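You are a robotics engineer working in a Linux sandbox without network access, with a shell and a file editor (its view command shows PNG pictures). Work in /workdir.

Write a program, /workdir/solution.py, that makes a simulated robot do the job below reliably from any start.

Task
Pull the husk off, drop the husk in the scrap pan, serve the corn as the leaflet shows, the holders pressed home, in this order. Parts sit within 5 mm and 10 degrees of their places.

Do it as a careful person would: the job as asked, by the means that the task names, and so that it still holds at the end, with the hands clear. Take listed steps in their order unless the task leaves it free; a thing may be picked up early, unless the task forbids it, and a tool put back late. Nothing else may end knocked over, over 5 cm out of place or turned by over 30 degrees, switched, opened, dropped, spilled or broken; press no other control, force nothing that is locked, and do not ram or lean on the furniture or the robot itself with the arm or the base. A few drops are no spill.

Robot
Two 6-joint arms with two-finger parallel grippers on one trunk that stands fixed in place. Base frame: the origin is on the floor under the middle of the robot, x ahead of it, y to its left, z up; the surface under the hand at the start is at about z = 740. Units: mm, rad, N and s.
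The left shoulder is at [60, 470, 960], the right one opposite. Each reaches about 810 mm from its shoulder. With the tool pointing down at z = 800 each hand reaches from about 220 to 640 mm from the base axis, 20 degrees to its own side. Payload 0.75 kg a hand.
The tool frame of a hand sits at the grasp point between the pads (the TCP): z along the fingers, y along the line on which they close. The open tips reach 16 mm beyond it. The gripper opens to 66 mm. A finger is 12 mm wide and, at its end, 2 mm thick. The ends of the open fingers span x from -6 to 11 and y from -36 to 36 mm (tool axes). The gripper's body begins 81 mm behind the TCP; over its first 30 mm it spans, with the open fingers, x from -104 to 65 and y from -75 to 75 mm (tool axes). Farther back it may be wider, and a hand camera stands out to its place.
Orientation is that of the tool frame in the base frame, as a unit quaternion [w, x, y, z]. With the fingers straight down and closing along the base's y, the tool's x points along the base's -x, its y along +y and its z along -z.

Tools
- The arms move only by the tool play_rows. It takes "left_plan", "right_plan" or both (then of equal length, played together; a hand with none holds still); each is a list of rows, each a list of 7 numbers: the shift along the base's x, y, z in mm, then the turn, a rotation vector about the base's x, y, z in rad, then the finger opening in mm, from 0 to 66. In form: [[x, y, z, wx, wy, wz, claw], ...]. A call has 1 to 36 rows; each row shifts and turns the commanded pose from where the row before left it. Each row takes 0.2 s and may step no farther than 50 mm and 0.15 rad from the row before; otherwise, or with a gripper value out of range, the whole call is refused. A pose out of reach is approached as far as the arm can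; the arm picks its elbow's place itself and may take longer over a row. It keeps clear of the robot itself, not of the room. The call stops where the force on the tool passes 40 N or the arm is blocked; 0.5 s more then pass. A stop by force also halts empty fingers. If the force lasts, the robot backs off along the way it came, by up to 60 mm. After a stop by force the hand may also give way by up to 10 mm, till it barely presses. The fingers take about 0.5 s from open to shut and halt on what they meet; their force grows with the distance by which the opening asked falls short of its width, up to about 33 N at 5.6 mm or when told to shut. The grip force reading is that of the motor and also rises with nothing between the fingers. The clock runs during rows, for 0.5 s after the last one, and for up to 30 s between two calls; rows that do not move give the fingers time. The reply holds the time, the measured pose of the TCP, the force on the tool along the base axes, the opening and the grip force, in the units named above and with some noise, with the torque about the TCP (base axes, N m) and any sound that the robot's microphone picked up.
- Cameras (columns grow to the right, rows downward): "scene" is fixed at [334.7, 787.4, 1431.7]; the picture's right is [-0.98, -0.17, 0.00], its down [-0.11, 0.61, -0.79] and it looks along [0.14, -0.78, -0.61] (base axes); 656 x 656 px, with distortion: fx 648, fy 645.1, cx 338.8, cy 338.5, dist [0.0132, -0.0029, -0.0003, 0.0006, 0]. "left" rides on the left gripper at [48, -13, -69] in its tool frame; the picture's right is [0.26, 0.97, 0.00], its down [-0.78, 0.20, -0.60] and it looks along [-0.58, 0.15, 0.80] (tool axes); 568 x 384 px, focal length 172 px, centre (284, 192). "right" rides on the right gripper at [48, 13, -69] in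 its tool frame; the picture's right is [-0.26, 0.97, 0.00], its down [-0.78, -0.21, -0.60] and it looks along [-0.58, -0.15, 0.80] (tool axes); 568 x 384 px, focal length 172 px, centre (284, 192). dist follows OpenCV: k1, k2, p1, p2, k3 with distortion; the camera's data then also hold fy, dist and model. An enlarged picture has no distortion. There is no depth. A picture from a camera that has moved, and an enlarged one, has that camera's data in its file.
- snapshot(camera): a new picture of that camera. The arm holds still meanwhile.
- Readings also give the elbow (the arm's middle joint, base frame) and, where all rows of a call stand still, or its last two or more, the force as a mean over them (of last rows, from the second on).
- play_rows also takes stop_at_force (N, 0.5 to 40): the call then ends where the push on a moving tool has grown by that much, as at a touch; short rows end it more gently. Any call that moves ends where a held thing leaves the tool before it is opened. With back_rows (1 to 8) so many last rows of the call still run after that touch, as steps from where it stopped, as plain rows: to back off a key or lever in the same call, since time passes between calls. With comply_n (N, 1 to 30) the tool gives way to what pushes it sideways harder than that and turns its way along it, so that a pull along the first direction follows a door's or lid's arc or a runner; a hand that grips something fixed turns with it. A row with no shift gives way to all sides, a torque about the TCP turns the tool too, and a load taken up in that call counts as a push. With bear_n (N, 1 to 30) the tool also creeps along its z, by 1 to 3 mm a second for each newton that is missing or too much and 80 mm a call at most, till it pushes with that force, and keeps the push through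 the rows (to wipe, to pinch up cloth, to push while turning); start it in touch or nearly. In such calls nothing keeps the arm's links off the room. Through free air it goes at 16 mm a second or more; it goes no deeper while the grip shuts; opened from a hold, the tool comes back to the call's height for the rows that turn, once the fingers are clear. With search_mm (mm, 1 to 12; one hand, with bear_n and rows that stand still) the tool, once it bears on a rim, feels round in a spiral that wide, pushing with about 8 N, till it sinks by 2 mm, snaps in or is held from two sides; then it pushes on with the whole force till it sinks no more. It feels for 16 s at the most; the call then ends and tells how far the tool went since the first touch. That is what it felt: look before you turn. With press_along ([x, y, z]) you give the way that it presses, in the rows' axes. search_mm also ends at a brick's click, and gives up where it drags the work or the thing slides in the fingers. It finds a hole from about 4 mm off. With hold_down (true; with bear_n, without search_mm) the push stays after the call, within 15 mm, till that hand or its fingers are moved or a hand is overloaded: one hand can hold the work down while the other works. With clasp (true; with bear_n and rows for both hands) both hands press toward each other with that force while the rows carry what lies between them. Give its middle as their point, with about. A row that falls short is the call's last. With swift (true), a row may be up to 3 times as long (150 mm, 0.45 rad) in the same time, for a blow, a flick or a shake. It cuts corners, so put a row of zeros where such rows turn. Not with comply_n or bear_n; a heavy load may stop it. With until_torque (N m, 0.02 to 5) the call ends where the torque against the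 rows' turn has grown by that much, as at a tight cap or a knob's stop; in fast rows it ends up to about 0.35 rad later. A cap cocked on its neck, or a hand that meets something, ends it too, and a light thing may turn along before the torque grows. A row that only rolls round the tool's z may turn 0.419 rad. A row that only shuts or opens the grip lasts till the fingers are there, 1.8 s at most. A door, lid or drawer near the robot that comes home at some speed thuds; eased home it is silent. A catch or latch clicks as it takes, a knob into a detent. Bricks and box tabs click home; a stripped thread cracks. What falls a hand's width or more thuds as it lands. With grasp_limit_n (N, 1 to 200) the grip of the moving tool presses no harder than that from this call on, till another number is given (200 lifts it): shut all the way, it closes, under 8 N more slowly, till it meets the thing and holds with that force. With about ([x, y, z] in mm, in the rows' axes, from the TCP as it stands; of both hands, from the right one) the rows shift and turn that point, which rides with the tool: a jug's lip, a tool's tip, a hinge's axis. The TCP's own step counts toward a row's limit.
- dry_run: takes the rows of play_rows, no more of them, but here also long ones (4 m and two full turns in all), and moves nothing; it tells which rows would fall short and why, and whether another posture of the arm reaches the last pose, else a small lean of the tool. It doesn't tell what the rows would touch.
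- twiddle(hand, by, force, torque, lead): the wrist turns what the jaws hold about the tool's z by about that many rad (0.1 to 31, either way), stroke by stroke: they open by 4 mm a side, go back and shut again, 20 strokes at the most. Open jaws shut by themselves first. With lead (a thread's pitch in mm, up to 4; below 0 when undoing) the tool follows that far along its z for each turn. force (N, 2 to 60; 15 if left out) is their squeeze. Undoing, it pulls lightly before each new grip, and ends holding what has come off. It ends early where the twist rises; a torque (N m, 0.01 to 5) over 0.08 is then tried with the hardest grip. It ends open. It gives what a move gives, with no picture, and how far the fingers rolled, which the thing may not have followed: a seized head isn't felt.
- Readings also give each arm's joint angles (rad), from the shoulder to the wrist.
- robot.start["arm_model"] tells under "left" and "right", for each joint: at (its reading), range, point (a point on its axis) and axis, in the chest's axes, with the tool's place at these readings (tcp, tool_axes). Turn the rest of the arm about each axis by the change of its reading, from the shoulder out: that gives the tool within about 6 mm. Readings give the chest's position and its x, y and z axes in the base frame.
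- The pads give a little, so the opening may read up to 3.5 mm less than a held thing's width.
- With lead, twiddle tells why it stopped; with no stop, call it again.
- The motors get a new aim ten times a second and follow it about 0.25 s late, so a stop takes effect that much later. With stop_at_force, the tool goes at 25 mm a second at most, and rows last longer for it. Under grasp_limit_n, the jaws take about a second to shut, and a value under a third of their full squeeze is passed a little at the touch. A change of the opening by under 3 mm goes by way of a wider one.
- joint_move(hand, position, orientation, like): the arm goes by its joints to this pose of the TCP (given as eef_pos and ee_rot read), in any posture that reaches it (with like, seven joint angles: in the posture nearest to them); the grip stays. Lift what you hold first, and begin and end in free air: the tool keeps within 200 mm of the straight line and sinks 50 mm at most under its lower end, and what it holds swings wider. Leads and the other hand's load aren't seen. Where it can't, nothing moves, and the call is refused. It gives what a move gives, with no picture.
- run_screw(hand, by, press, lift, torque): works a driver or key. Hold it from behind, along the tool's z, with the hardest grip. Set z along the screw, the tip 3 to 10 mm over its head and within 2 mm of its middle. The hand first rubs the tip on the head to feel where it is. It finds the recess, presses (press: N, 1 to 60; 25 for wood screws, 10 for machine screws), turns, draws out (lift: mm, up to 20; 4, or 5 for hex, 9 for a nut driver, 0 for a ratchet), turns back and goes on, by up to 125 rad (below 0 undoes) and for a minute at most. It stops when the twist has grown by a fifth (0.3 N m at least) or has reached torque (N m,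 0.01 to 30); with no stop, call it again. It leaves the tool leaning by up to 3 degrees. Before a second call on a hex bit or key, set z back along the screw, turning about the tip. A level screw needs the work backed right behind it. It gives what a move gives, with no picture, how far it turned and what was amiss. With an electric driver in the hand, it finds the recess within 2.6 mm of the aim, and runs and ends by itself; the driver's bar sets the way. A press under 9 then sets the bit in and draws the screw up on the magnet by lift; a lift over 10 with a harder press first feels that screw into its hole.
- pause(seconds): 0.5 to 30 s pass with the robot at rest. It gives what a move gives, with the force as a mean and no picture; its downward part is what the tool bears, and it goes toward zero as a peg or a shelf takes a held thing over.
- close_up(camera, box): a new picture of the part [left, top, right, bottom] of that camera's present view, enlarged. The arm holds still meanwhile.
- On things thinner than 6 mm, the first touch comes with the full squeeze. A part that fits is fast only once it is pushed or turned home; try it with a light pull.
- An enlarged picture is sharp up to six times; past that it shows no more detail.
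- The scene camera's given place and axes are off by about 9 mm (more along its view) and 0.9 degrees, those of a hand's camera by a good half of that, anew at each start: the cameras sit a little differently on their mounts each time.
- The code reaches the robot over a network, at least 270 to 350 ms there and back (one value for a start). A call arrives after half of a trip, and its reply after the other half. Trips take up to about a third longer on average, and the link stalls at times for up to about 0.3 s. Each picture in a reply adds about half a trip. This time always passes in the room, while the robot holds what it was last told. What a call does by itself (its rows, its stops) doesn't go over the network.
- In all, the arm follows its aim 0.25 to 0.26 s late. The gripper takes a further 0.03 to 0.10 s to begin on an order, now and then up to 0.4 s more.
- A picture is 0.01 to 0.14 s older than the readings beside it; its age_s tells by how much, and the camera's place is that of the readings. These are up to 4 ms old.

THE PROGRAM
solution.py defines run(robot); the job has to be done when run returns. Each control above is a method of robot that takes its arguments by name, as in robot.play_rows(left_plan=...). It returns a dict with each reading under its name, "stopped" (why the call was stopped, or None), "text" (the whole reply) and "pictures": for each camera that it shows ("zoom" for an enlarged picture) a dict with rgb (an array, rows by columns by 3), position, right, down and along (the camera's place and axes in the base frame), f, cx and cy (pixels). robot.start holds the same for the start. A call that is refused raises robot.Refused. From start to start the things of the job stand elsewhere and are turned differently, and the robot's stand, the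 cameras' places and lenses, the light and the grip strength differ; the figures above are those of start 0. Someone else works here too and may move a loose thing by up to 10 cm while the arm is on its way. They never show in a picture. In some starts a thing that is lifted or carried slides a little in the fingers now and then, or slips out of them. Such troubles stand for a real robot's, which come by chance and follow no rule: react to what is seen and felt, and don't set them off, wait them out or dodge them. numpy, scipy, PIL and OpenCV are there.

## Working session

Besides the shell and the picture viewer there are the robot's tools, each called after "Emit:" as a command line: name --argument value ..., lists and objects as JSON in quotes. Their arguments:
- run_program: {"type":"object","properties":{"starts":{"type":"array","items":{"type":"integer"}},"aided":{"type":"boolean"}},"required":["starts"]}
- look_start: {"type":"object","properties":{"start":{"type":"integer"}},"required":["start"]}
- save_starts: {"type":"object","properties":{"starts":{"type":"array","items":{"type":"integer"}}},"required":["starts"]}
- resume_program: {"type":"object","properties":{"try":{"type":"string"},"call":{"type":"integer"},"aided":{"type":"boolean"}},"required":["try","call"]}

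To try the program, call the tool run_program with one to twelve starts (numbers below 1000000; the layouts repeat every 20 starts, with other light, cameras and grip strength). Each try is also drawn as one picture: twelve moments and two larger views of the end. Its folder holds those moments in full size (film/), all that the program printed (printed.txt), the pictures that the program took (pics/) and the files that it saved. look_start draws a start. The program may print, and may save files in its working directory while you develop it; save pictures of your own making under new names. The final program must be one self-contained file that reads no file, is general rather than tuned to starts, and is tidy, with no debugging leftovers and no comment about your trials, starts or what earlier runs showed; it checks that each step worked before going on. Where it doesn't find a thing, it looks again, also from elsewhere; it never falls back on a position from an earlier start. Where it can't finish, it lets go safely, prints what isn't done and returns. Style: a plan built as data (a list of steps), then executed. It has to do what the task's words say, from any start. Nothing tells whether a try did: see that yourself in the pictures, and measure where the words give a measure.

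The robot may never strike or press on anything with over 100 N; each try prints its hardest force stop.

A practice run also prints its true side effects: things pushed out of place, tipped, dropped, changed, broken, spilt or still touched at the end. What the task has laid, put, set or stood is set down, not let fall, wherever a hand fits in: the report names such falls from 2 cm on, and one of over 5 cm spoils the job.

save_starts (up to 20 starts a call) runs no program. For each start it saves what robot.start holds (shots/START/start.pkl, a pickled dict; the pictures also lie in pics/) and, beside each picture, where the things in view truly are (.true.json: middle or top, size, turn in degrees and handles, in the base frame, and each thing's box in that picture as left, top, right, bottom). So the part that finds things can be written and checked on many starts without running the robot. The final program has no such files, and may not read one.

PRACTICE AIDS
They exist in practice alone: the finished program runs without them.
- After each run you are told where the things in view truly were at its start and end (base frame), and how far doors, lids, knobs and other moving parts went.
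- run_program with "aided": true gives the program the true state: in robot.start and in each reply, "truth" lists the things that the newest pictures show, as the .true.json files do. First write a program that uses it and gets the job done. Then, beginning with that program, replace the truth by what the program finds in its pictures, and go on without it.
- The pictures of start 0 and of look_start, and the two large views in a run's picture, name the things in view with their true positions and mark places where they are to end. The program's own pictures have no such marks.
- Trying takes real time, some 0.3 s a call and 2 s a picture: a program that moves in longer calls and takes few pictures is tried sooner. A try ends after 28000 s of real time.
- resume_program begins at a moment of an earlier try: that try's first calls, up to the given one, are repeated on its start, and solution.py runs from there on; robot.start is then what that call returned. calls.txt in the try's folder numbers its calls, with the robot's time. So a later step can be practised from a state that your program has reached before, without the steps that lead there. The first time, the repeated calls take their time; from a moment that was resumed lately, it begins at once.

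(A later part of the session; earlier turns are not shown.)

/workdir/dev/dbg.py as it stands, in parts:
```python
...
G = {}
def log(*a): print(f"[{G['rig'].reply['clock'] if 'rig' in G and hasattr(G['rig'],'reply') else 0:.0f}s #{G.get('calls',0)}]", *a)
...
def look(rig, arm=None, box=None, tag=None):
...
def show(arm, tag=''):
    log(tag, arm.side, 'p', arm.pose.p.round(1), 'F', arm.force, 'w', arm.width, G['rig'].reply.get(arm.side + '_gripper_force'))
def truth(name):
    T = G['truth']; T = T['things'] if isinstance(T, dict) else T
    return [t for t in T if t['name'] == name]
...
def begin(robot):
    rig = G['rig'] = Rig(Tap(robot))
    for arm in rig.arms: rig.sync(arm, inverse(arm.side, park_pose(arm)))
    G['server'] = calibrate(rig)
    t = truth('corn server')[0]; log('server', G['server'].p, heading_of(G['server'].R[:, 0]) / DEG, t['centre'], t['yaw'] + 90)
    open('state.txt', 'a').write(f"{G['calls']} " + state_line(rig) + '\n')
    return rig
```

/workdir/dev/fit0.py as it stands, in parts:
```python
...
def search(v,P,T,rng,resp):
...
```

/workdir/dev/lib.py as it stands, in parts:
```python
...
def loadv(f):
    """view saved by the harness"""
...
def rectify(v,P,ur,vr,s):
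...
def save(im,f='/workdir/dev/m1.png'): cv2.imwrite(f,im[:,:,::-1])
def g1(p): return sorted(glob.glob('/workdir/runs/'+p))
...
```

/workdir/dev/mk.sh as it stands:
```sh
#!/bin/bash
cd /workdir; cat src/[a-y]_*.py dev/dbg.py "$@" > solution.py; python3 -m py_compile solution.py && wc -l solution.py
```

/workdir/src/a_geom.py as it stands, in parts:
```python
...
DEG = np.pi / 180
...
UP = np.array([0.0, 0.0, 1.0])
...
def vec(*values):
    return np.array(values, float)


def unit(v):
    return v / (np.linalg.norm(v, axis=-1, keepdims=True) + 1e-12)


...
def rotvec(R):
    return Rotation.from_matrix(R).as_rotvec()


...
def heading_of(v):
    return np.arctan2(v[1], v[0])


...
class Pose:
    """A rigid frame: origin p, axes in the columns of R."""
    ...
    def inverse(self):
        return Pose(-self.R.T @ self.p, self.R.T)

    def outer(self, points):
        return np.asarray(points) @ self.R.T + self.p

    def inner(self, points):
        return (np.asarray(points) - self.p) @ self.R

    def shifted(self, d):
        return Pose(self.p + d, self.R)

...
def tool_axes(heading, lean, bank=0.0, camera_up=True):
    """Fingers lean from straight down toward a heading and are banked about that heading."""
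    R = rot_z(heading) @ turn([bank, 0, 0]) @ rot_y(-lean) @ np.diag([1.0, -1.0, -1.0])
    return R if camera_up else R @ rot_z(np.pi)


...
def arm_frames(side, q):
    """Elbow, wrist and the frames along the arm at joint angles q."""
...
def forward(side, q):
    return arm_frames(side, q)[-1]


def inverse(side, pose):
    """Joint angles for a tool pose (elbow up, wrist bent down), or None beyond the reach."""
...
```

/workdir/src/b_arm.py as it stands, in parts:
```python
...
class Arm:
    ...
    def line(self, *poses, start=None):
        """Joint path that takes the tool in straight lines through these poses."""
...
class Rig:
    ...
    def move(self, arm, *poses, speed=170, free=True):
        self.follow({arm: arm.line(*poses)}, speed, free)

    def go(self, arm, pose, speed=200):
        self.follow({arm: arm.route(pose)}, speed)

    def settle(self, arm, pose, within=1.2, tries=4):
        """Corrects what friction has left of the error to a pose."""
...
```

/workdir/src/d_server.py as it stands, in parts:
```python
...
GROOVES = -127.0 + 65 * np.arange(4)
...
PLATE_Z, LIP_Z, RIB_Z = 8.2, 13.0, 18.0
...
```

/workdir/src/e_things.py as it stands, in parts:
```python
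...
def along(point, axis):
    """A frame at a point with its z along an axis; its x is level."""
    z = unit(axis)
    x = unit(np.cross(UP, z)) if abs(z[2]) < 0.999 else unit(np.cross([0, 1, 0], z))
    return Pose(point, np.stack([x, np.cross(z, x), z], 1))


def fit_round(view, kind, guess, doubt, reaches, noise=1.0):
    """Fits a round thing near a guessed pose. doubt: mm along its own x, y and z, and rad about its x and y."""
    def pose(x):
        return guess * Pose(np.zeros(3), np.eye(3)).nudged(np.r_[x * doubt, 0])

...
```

View /workdir/dev/m1.png

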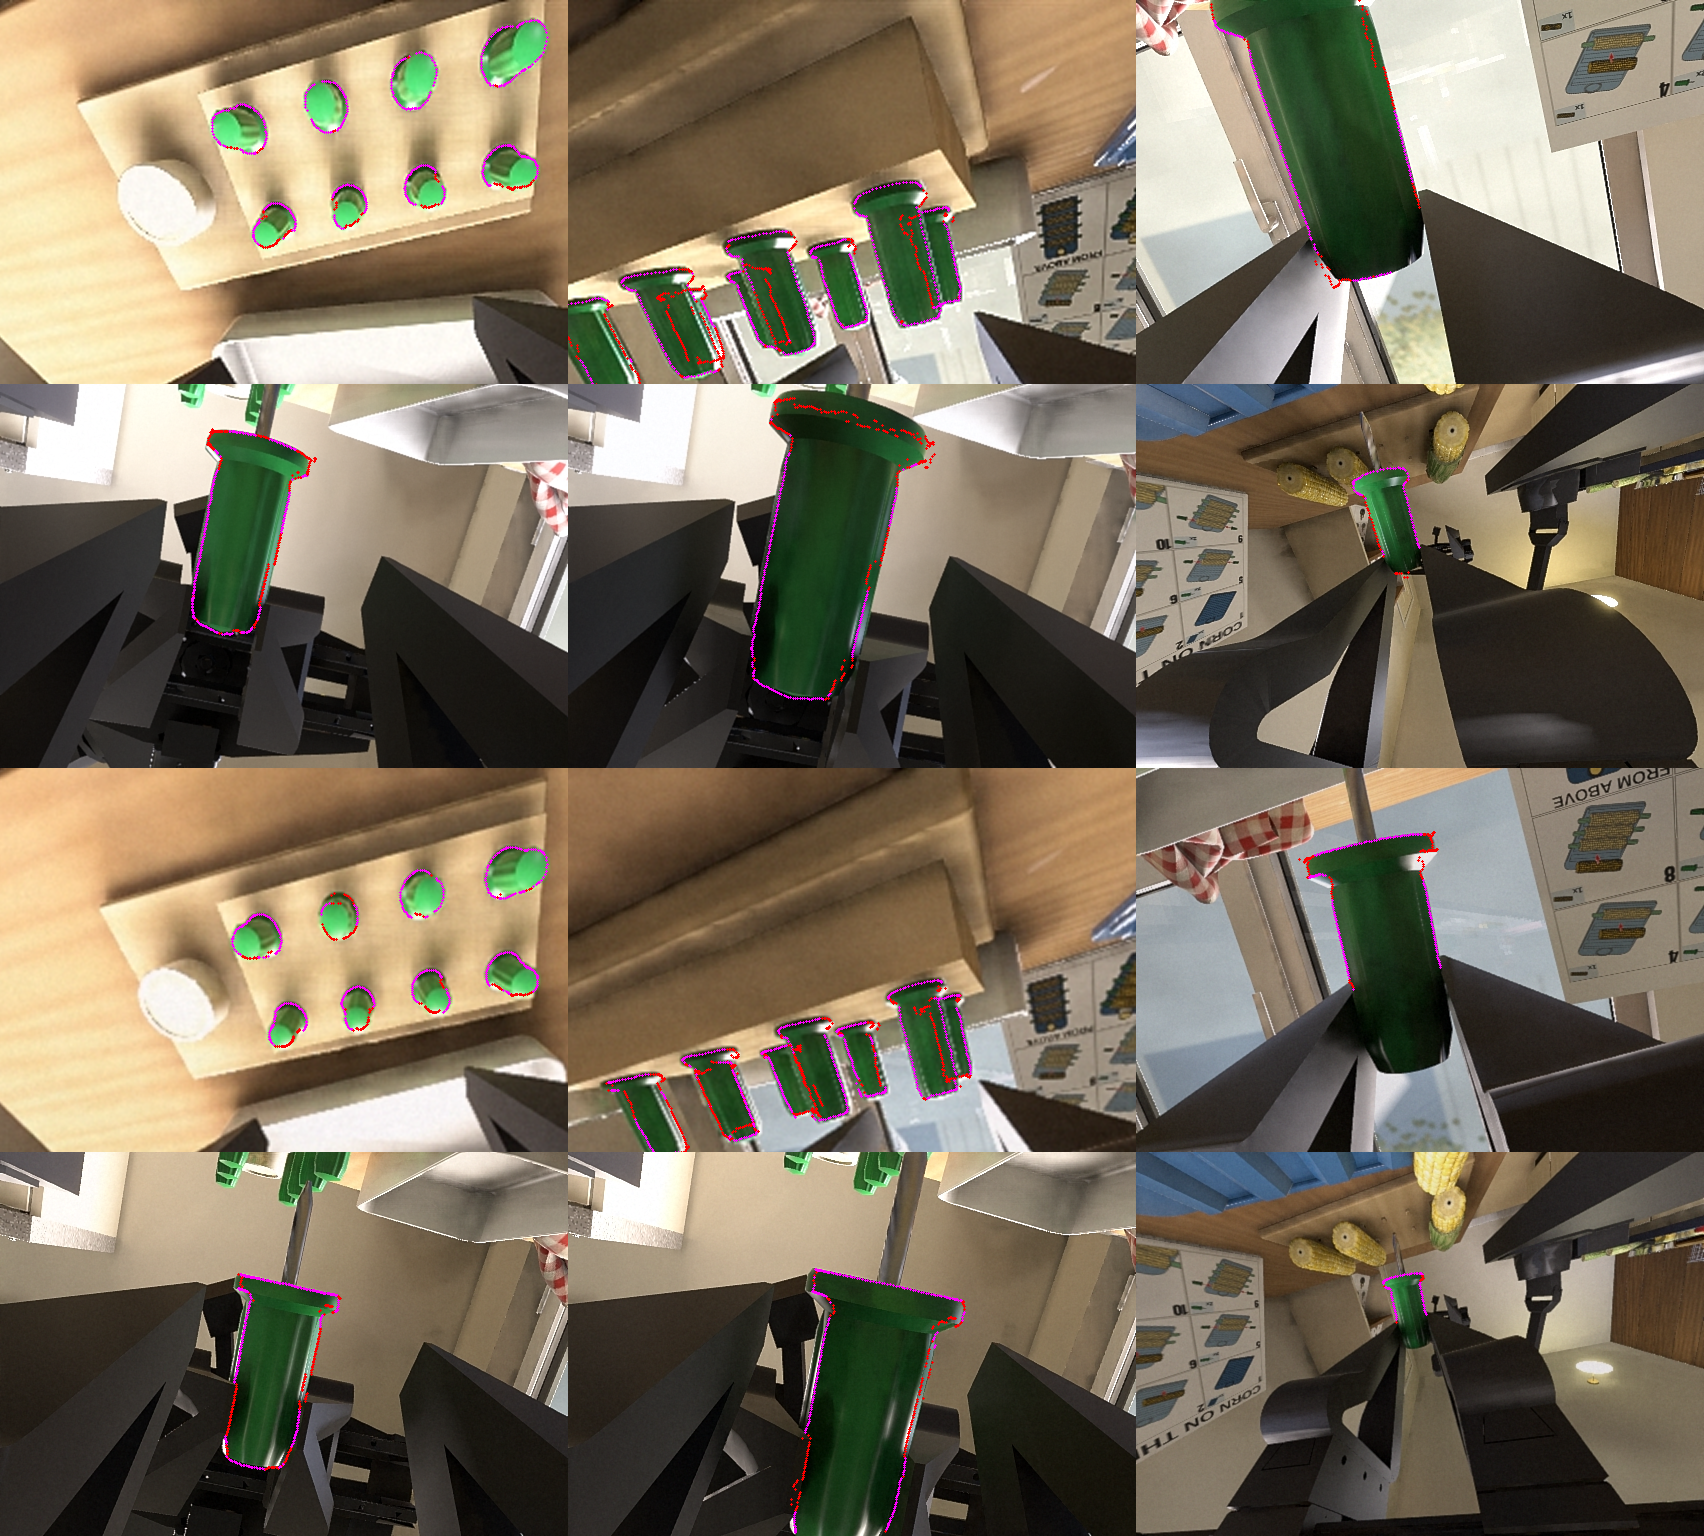

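```bash
cd /workdir/dev; cat > t14.py <<'E'
from lib import *
ims=[]
for st,n in((3,'takeprez'),(1,'takeprez'),(3,'takeatz'),(3,'hheldz'),(1,'present')):
    v=loadv(g1(f'009_start{st}/v*_{n}.png')[0]); R=v.arms['right'].pose
    g=R*along(vec(2.7,0,6)-unit(vec(-np.sin(70*DEG),0,-np.cos(70*DEG)))*(38 if st==1 else 32),vec(-np.sin(70*DEG),0,-np.cos(70*DEG)))
    fit=fit_round(v,holder_features,g,vec(5,5,5,.1,.1),(6,4,2,1,.5)); P=fit.pose
    z=P.R[:,2]; x=unit(np.cross(v.pose.p-P.p,z)); im=rectify(v,Pose(P.p,np.stack([x,z,np.cross(x,z)],1)),(-15,15),(-28,46),12)
    for k in range(-14,15,2): cv2.line(im,(int((k+15)*12),im.shape[0]-8),(int((k+15)*12),im.shape[0]),(255,0,0))
    ims.append(im); print(P.inner(v.pose.p),P.p)
save(np.hstack(ims))
E
python3 t14.py
```

```text
[-11.86 121.12   0.47] [378.18  -1.75 869.34]
[ -3.82 118.76 -12.  ] [376.53   4.4  858.19]
[-12.27  80.26   0.38] [378.38  -0.98 869.26]
[-14.8  -94.51   3.53] [ 351.56 -182.56  849.47]
[-17.95 -76.71  17.65] [379.59  -5.21 861.23]
```

View /workdir/dev/m1.png

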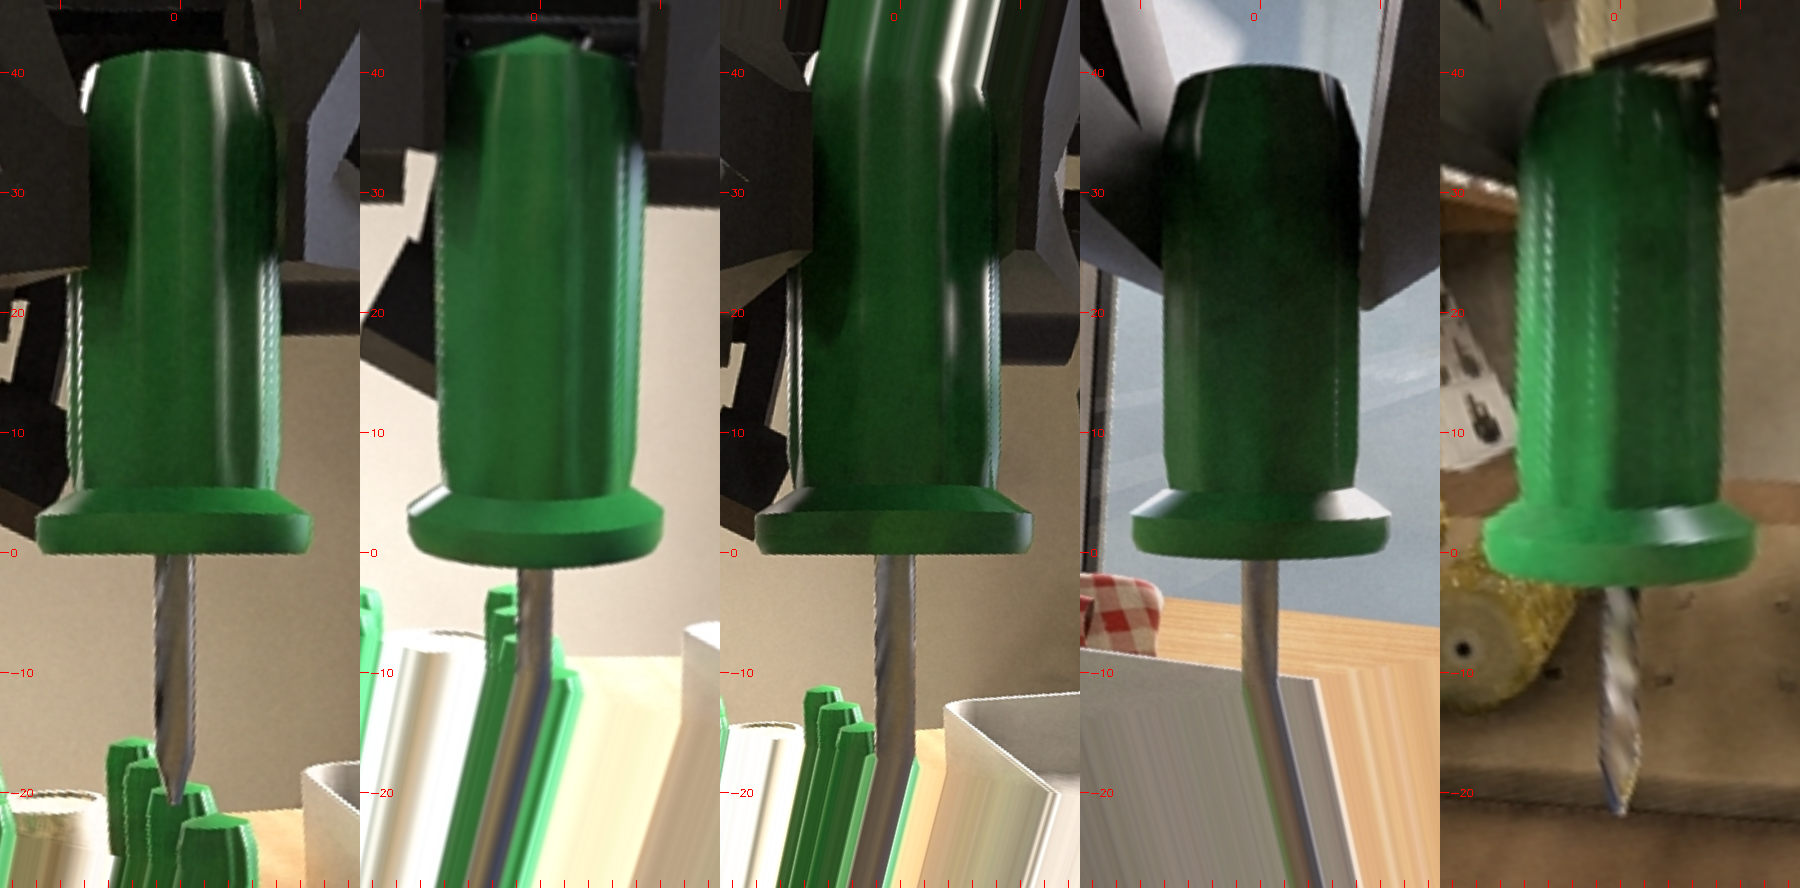

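```bash
cd /workdir; cat > dev/x4.py <<'E'
def run(robot):
    import re
    rig = begin(robot); L, Rr = rig.arms; server = G['server']; yaw = heading_of(server.R[:, 0])
    out = []
    for y in (-170, -320):
      for x in (315, 350):
        for lean in (62, 70):
          for h in (0, -20, -35, -50, -65):
            P = Pose(vec(x, y, 850), tool_axes(h * DEG, lean * DEG, 0, False)); a = forward('right', Rr.command)
            rows = [[*map(float, P.p - a.p), *map(float, rotvec(P.R @ a.R.T)), 30.]] + [[0, 0, -2., 0, 0, 0, 30.]] * 35
            t = robot.dry_run(right_plan=rows)['text']; m = re.search(r'rows? (\d+)', t)
            z = 850 - 2 * (int(m.group(1)) - 1) if m else None
            q = inverse('right', Pose(vec(x, y, z or 780), P.R)); print((x, y, lean, h), z, arm_frames('right', q)[3].round(), q.round(2), t[:150] if len(out) < 2 or (m and 'body' not in t) else ''); out.append(1)
    L.claw = 0; g = Pose(server.outer([GROOVES[2], 70, PLATE_Z + 16]), tool_axes(yaw - 90 * DEG, 0))
    g = Pose(server.outer([GROOVES[2], 70, PLATE_Z]) - tool_axes(yaw - 90 * DEG, 15 * DEG) @ vec(-2.4, 0, 16), tool_axes(yaw - 90 * DEG, 15 * DEG))
    rig.go(L, g.shifted(10 * UP)); rig.settle(L, g.shifted(10 * UP)); rig.move(L, g.shifted(-1 * UP), speed=30, free=False); show(L, 'down')
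    for mm in (10, 20, 30, 40):
        rig.move(L, g.shifted(-1 * UP + mm * server.R[:, 1]), speed=30, free=False); show(L, mm); rig.look(L, tag='drag'); log(truth('corn server'))
    rig.move(L, L.pose.shifted(100 * UP))
E
dev/mk.sh dev/x4.py
```

```text
894 solution.py
```

Emit:
run_program --starts '[15]' --aided true

```text
start 15: the program ran to its end; ended at 104 s after 81 calls; force stops 0; side effects: none; picture: runs/010_start15/film.png
truly, at the start (base frame, mm): husk middle [330.0, 315.0, 778.0], turned -91.0 degrees; scrap pan inside top [530.0, -290.0, 744.0], turned 90.0 degrees; corn server middle [462.0, -30.0, 749.0], turned -94.0 degrees; trimmed cob middle [330.0, 248.0, 778.0], turned 91.0 degrees; trimmed cob middle [407.0, 257.0, 774.0], turned -95.0 degrees; trimmed cob middle [484.0, 257.0, 774.0], turned -95.0 degrees; trimmed cob middle [561.0, 257.0, 774.0], turned -96.0 degrees; butter crock middle [365.0, -388.0, 770.0], turned -90.0 degrees; corn holder middle [341.0, -185.0, 786.0], turned -90.0 degrees; corn holder middle [341.0, -231.0, 786.0], turned -90.0 degrees; corn holder middle [341.0, -277.0, 786.0], turned -90.0 degrees; corn holder middle [341.0, -323.0, 786.0], turned -90.0 degrees; corn holder middle [389.0, -185.0, 786.0], turned -90.0 degrees; corn holder middle [389.0, -231.0, 786.0], turned -90.0 degrees; corn holder middle [389.0, -277.0, 786.0], turned -90.0 degrees; corn holder middle [389.0, -323.0, 786.0], turned -90.0 degrees
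truly, at the end (base frame, mm): husk middle [330.0, 315.0, 778.0], turned -91.0 degrees; scrap pan inside top [530.0, -290.0, 744.0], turned 90.0 degrees; corn server middle [462.0, -30.0, 749.0], turned -94.0 degrees; trimmed cob middle [330.0, 248.0, 778.0], turned 91.0 degrees; trimmed cob middle [407.0, 257.0, 774.0], turned -95.0 degrees; trimmed cob middle [484.0, 257.0, 774.0], turned -95.0 degrees; trimmed cob middle [561.0, 257.0, 774.0], turned -96.0 degrees; butter crock middle [365.0, -388.0, 770.0], turned -90.0 degrees; corn holder middle [341.0, -185.0, 786.0], turned -90.0 degrees; corn holder middle [341.0, -231.0, 786.0], turned -90.0 degrees; corn holder middle [341.0, -277.0, 786.0], turned -90.0 degrees; corn holder middle [341.0, -323.0, 786.0], turned -90.0 degrees; corn holder middle [389.0, -185.0, 786.0], turned -90.0 degrees; corn holder middle [389.0, -231.0, 786.0], turned -90.0 degrees; corn holder middle [389.0, -277.0, 786.0], turned -90.0 degrees; corn holder middle [389.0, -323.0, 786.0], turned -90.0 degrees
 -35) 814 [ 161. -212.  882.] [ 1.2   0.59  2.35 -1.27  1.28  2.94] 
(315, -320, 70, -50) 786 [ 194. -176.  854.] [ 1.14  0.73  2.15 -1.06  1.34  2.9 ] 
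(315, -320, 70, -65) None [ 236. -150.  848.] [ 1.07  0.79  1.97 -0.87  1.45  2.84] 
(350, -320, 62, 0) 818 [ 174. -320.  912.] [ 0.92  0.41  2.68 -2.2   1.05  3.1 ] right hand would fall short: row 17, 18, 19, 20, 21, 22, 23, 24, 25, 26, 27, 28, 29, 30, 31, 32, 33, 34, 35, 36 (row 17: joint 6 at its end (1 is at t
(350, -320, 62, -20) None [ 184. -260.  874.] [ 1.04  0.61  2.45 -1.71  1.07  3.05] 
(350, -320, 62, -35) None [ 206. -219.  874.] [ 1.05  0.63  2.29 -1.37  1.11  2.9 ] 
(350, -320, 62, -50) None [ 237. -185.  874.] [ 1.02  0.68  2.12 -1.11  1.21  2.79] 
(350, -320, 62, -65) None [ 275. -160.  874.] [ 0.96  0.73  1.95 -0.9   1.34  2.74] 
(350, -320, 70, 0) 848 [ 162. -320.  916.] [ 0.97  0.38  2.71 -2.15  1.2   3.1 ] right hand would fall short: row 2, 3, 4, 5, 6, 7, 8, 9, 10, 11, 12, 13, 14, 15, 16, 17, 18, 19, 20, 21, 22, 23, 24, 25, 26, 27, 28, 29, 30, 31, 32, 3
(350, -320, 70, -20) 796 [ 174. -256.  864.] [ 1.08  0.64  2.45 -1.69  1.22  3.09] right hand would fall short: row 28, 29, 30, 31, 32, 33, 34, 35, 36 (row 28: joint 6 at its end (1 is at the shoulder); short by 4.0 mm and 0.0 rad; n
(350, -320, 70, -35) 782 [ 196. -212.  850.] [ 1.08  0.72  2.26 -1.39  1.25  2.97] 
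(350, -320, 70, -50) None [ 229. -176.  848.] [ 1.05  0.77  2.08 -1.14  1.34  2.85] 
(350, -320, 70, -65) None [ 271. -150.  848.] [ 0.99  0.82  1.9  -0.94  1.46  2.78] 
[93s #32] down left p [474.9  40.6 765.3] F [-6.8  7.3  5.8] w 0.0 25.3
[94s #33] 10 left p [476.7  49.4 764.5] F [ 6.7 -6.9 -2.5] w 0.0 25.1
[94s #34] [{'name': 'corn server', 'centre': [462.0, -30.0, 749.0], 'size': [184.0, 324.0, 18.0], 'yaw': -94.0, 'tilt': 0, 'foot_top_z': [740.0, 758.0]}]
[97s #35] 20 left p [477.   55.3 767.6] F [ 6.4 -8.2 -2.8] w 0.0 24.6
[97s #36] [{'name': 'corn server', 'centre': [462.0, -30.0, 749.0], 'size': [184.0, 324.0, 18.0], 'yaw': -94.0, 'tilt': 0, 'foot_top_z': [740.0, 758.0]}]
[99s #37] 30 left p [476.3  63.2 770.1] F [ 5.2 -5.7 -0.8] w 0.0 25.3
[99s #38] [{'name': 'corn server', 'centre': [462.0, -30.0, 749.0], 'size': [184.0, 324.0, 18.0], 'yaw': -94.0, 'tilt': 0, 'foot_top_z': [740.0, 758.0]}]
[101s #39] 40 left p [480.6  79.8 765.7] F [ 5.5 -3.9 -3.2] w 0.0 25.2
[101s #40] [{'name': 'corn server', 'centre': [462.0, -30.0, 749.0], 'size': [184.0, 324.0, 18.0], 'yaw': -94.0, 'tilt': 0, 'foot_top_z': [740.0, 758.0]}]
```

```bash
cd /workdir; head -44 runs/010_start15/printed.txt | cut -c1-220
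```

```text
[71s #28] calibration [0.41 0.43 0.59 0.39 0.5  0.41 0.48 0.48] [np.float64(0.79), np.float64(0.73), np.float64(0.66), np.float64(0.76), np.float64(0.86), np.float64(0.81), np.float64(0.66), np.float64(0.75)]
[71s #28] server [468.51 -30.79 740.  ] -3.5911835867451565 [462.0, -30.0, 749.0] -4.0
(315, -170, 62, 0) 800 [ 139. -170.  894.] [ 1.31  0.58  2.24 -1.64  1.03  2.77] right hand would fall short: row 26, 27, 28, 29, 30, 31, 32, 33, 34, 35, 36 (row 26: the arm would meet the robot's body; short by 5.0 mm a
(315, -170, 62, -20) 800 [ 149. -110.  894.] [ 1.33  0.66  1.99 -1.24  1.19  2.62] right hand would fall short: row 26, 27, 28, 29, 30, 31, 32, 33, 34, 35, 36 (row 26: the arm would meet the robot's body; short by 5.0 mm
(315, -170, 62, -35) 786 [171. -69. 880.] [ 1.3   0.78  1.79 -1.03  1.34  2.59] 
(315, -170, 62, -50) None [202. -35. 874.] [ 1.26  0.87  1.58 -0.85  1.5   2.58] 
(315, -170, 62, -65) None [240. -10. 874.] [ 1.2   0.96  1.39 -0.7   1.68  2.59] 
(315, -170, 70, 0) 820 [ 127. -170.  888.] [ 1.35  0.6   2.24 -1.67  1.17  2.82] 
(315, -170, 70, -20) 822 [ 139. -106.  890.] [ 1.36  0.68  1.99 -1.29  1.32  2.65] 
(315, -170, 70, -35) 814 [161. -62. 882.] [ 1.33  0.78  1.77 -1.08  1.47  2.59] 
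(315, -170, 70, -50) 788 [194. -26. 856.] [ 1.28  0.93  1.53 -0.91  1.62  2.59] 
(315, -170, 70, -65) None [236.   0. 848.] [ 1.21  1.04  1.31 -0.76  1.8   2.6 ] 
(350, -170, 62, 0) None [ 174. -170.  874.] [ 1.21  0.66  2.18 -1.76  1.    2.8 ] 
(350, -170, 62, -20) None [ 184. -110.  874.] [ 1.24  0.74  1.94 -1.32  1.15  2.62] 
(350, -170, 62, -35) None [206. -69. 874.] [ 1.22  0.81  1.73 -1.08  1.31  2.55] 
(350, -170, 62, -50) None [237. -35. 874.] [ 1.19  0.9   1.52 -0.9   1.49  2.52] 
(350, -170, 62, -65) None [275. -10. 874.] [ 1.13  0.99  1.31 -0.75  1.68  2.53] 
(350, -170, 70, 0) 802 [ 162. -170.  870.] [ 1.24  0.67  2.19 -1.79  1.14  2.85] 
(350, -170, 70, -20) 800 [ 174. -106.  868.] [ 1.27  0.76  1.93 -1.37  1.28  2.66] 
(350, -170, 70, -35) 784 [196. -62. 852.] [ 1.25  0.88  1.7  -1.14  1.42  2.6 ] 
(350, -170, 70, -50) None [229. -26. 848.] [ 1.21  0.98  1.47 -0.96  1.6   2.54] 
(350, -170, 70, -65) None [271.   0. 848.] [ 1.15  1.08  1.23 -0.82  1.8   2.53] 
(315, -320, 62, 0) 828 [ 139. -320.  922.] [ 1.09  0.35  2.76 -2.04  1.07  3.11] right hand would fall short: row 12, 13, 14, 15, 16, 17, 18, 19, 20, 21, 22, 23, 24, 25, 26, 27, 28, 29, 30, 31, 32, 33, 34, 35, 36 (row 12
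(315, -320, 62, -20) 796 [ 149. -260.  890.] [ 1.17  0.53  2.53 -1.58  1.08  3.05] 
(315, -320, 62, -35) 788 [ 171. -219.  882.] [ 1.16  0.59  2.36 -1.28  1.13  2.93] 
(315, -320, 62, -50) None [ 202. -185.  874.] [ 1.11  0.66  2.19 -1.04  1.22  2.85] 
(315, -320, 62, -65) None [ 240. -160.  874.] [ 1.04  0.71  2.03 -0.84  1.34  2.8 ] 
(315, -320, 70, 0) 850 [ 127. -320.  918.] [ 1.15  0.37  2.77 -1.99  1.22  3.14] right hand would fall short: row 1, 2, 3, 4, 5, 6, 7, 8, 9, 10, 11, 12, 13, 14, 15, 16, 17, 18, 19, 20, 21, 22, 23, 24, 25, 26, 27, 28, 29,
(315, -320, 70, -20) 816 [ 139. -256.  884.] [ 1.22  0.55  2.52 -1.55  1.22  3.07] 
(315, -320, 70, -35) 814 [ 161. -212.  882.] [ 1.2   0.59  2.35 -1.27  1.28  2.94] 
(315, -320, 70, -50) 786 [ 194. -176.  854.] [ 1.14  0.73  2.15 -1.06  1.34  2.9 ] 
(315, -320, 70, -65) None [ 236. -150.  848.] [ 1.07  0.79  1.97 -0.87  1.45  2.84] 
(350, -320, 62, 0) 818 [ 174. -320.  912.] [ 0.92  0.41  2.68 -2.2   1.05  3.1 ] right hand would fall short: row 17, 18, 19, 20, 21, 22, 23, 24, 25, 26, 27, 28, 29, 30, 31, 32, 33, 34, 35, 36 (row 17: joint 6 at its end
(350, -320, 62, -20) None [ 184. -260.  874.] [ 1.04  0.61  2.45 -1.71  1.07  3.05] 
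(350, -320, 62, -35) None [ 206. -219.  874.] [ 1.05  0.63  2.29 -1.37  1.11  2.9 ] 
(350, -320, 62, -50) None [ 237. -185.  874.] [ 1.02  0.68  2.12 -1.11  1.21  2.79] 
(350, -320, 62, -65) None [ 275. -160.  874.] [ 0.96  0.73  1.95 -0.9   1.34  2.74] 
(350, -320, 70, 0) 848 [ 162. -320.  916.] [ 0.97  0.38  2.71 -2.15  1.2   3.1 ] right hand would fall short: row 2, 3, 4, 5, 6, 7, 8, 9, 10, 11, 12, 13, 14, 15, 16, 17, 18, 19, 20, 21, 22, 23, 24, 25, 26, 27, 28, 29, 30
(350, -320, 70, -20) 796 [ 174. -256.  864.] [ 1.08  0.64  2.45 -1.69  1.22  3.09] right hand would fall short: row 28, 29, 30, 31, 32, 33, 34, 35, 36 (row 28: joint 6 at its end (1 is at the shoulder); short by 4.0 mm a
(350, -320, 70, -35) 782 [ 196. -212.  850.] [ 1.08  0.72  2.26 -1.39  1.25  2.97] 
(350, -320, 70, -50) None [ 229. -176.  848.] [ 1.05  0.77  2.08 -1.14  1.34  2.85] 
(350, -320, 70, -65) None [ 271. -150.  848.] [ 0.99  0.82  1.9  -0.94  1.46  2.78] 
[93s #32] down left p [474.9  40.6 765.3] F [-6.8  7.3  5.8] w 0.0 25.3
[94s #33] 10 left p [476.7  49.4 764.5] F [ 6.7 -6.9 -2.5] w 0.0 25.1
```

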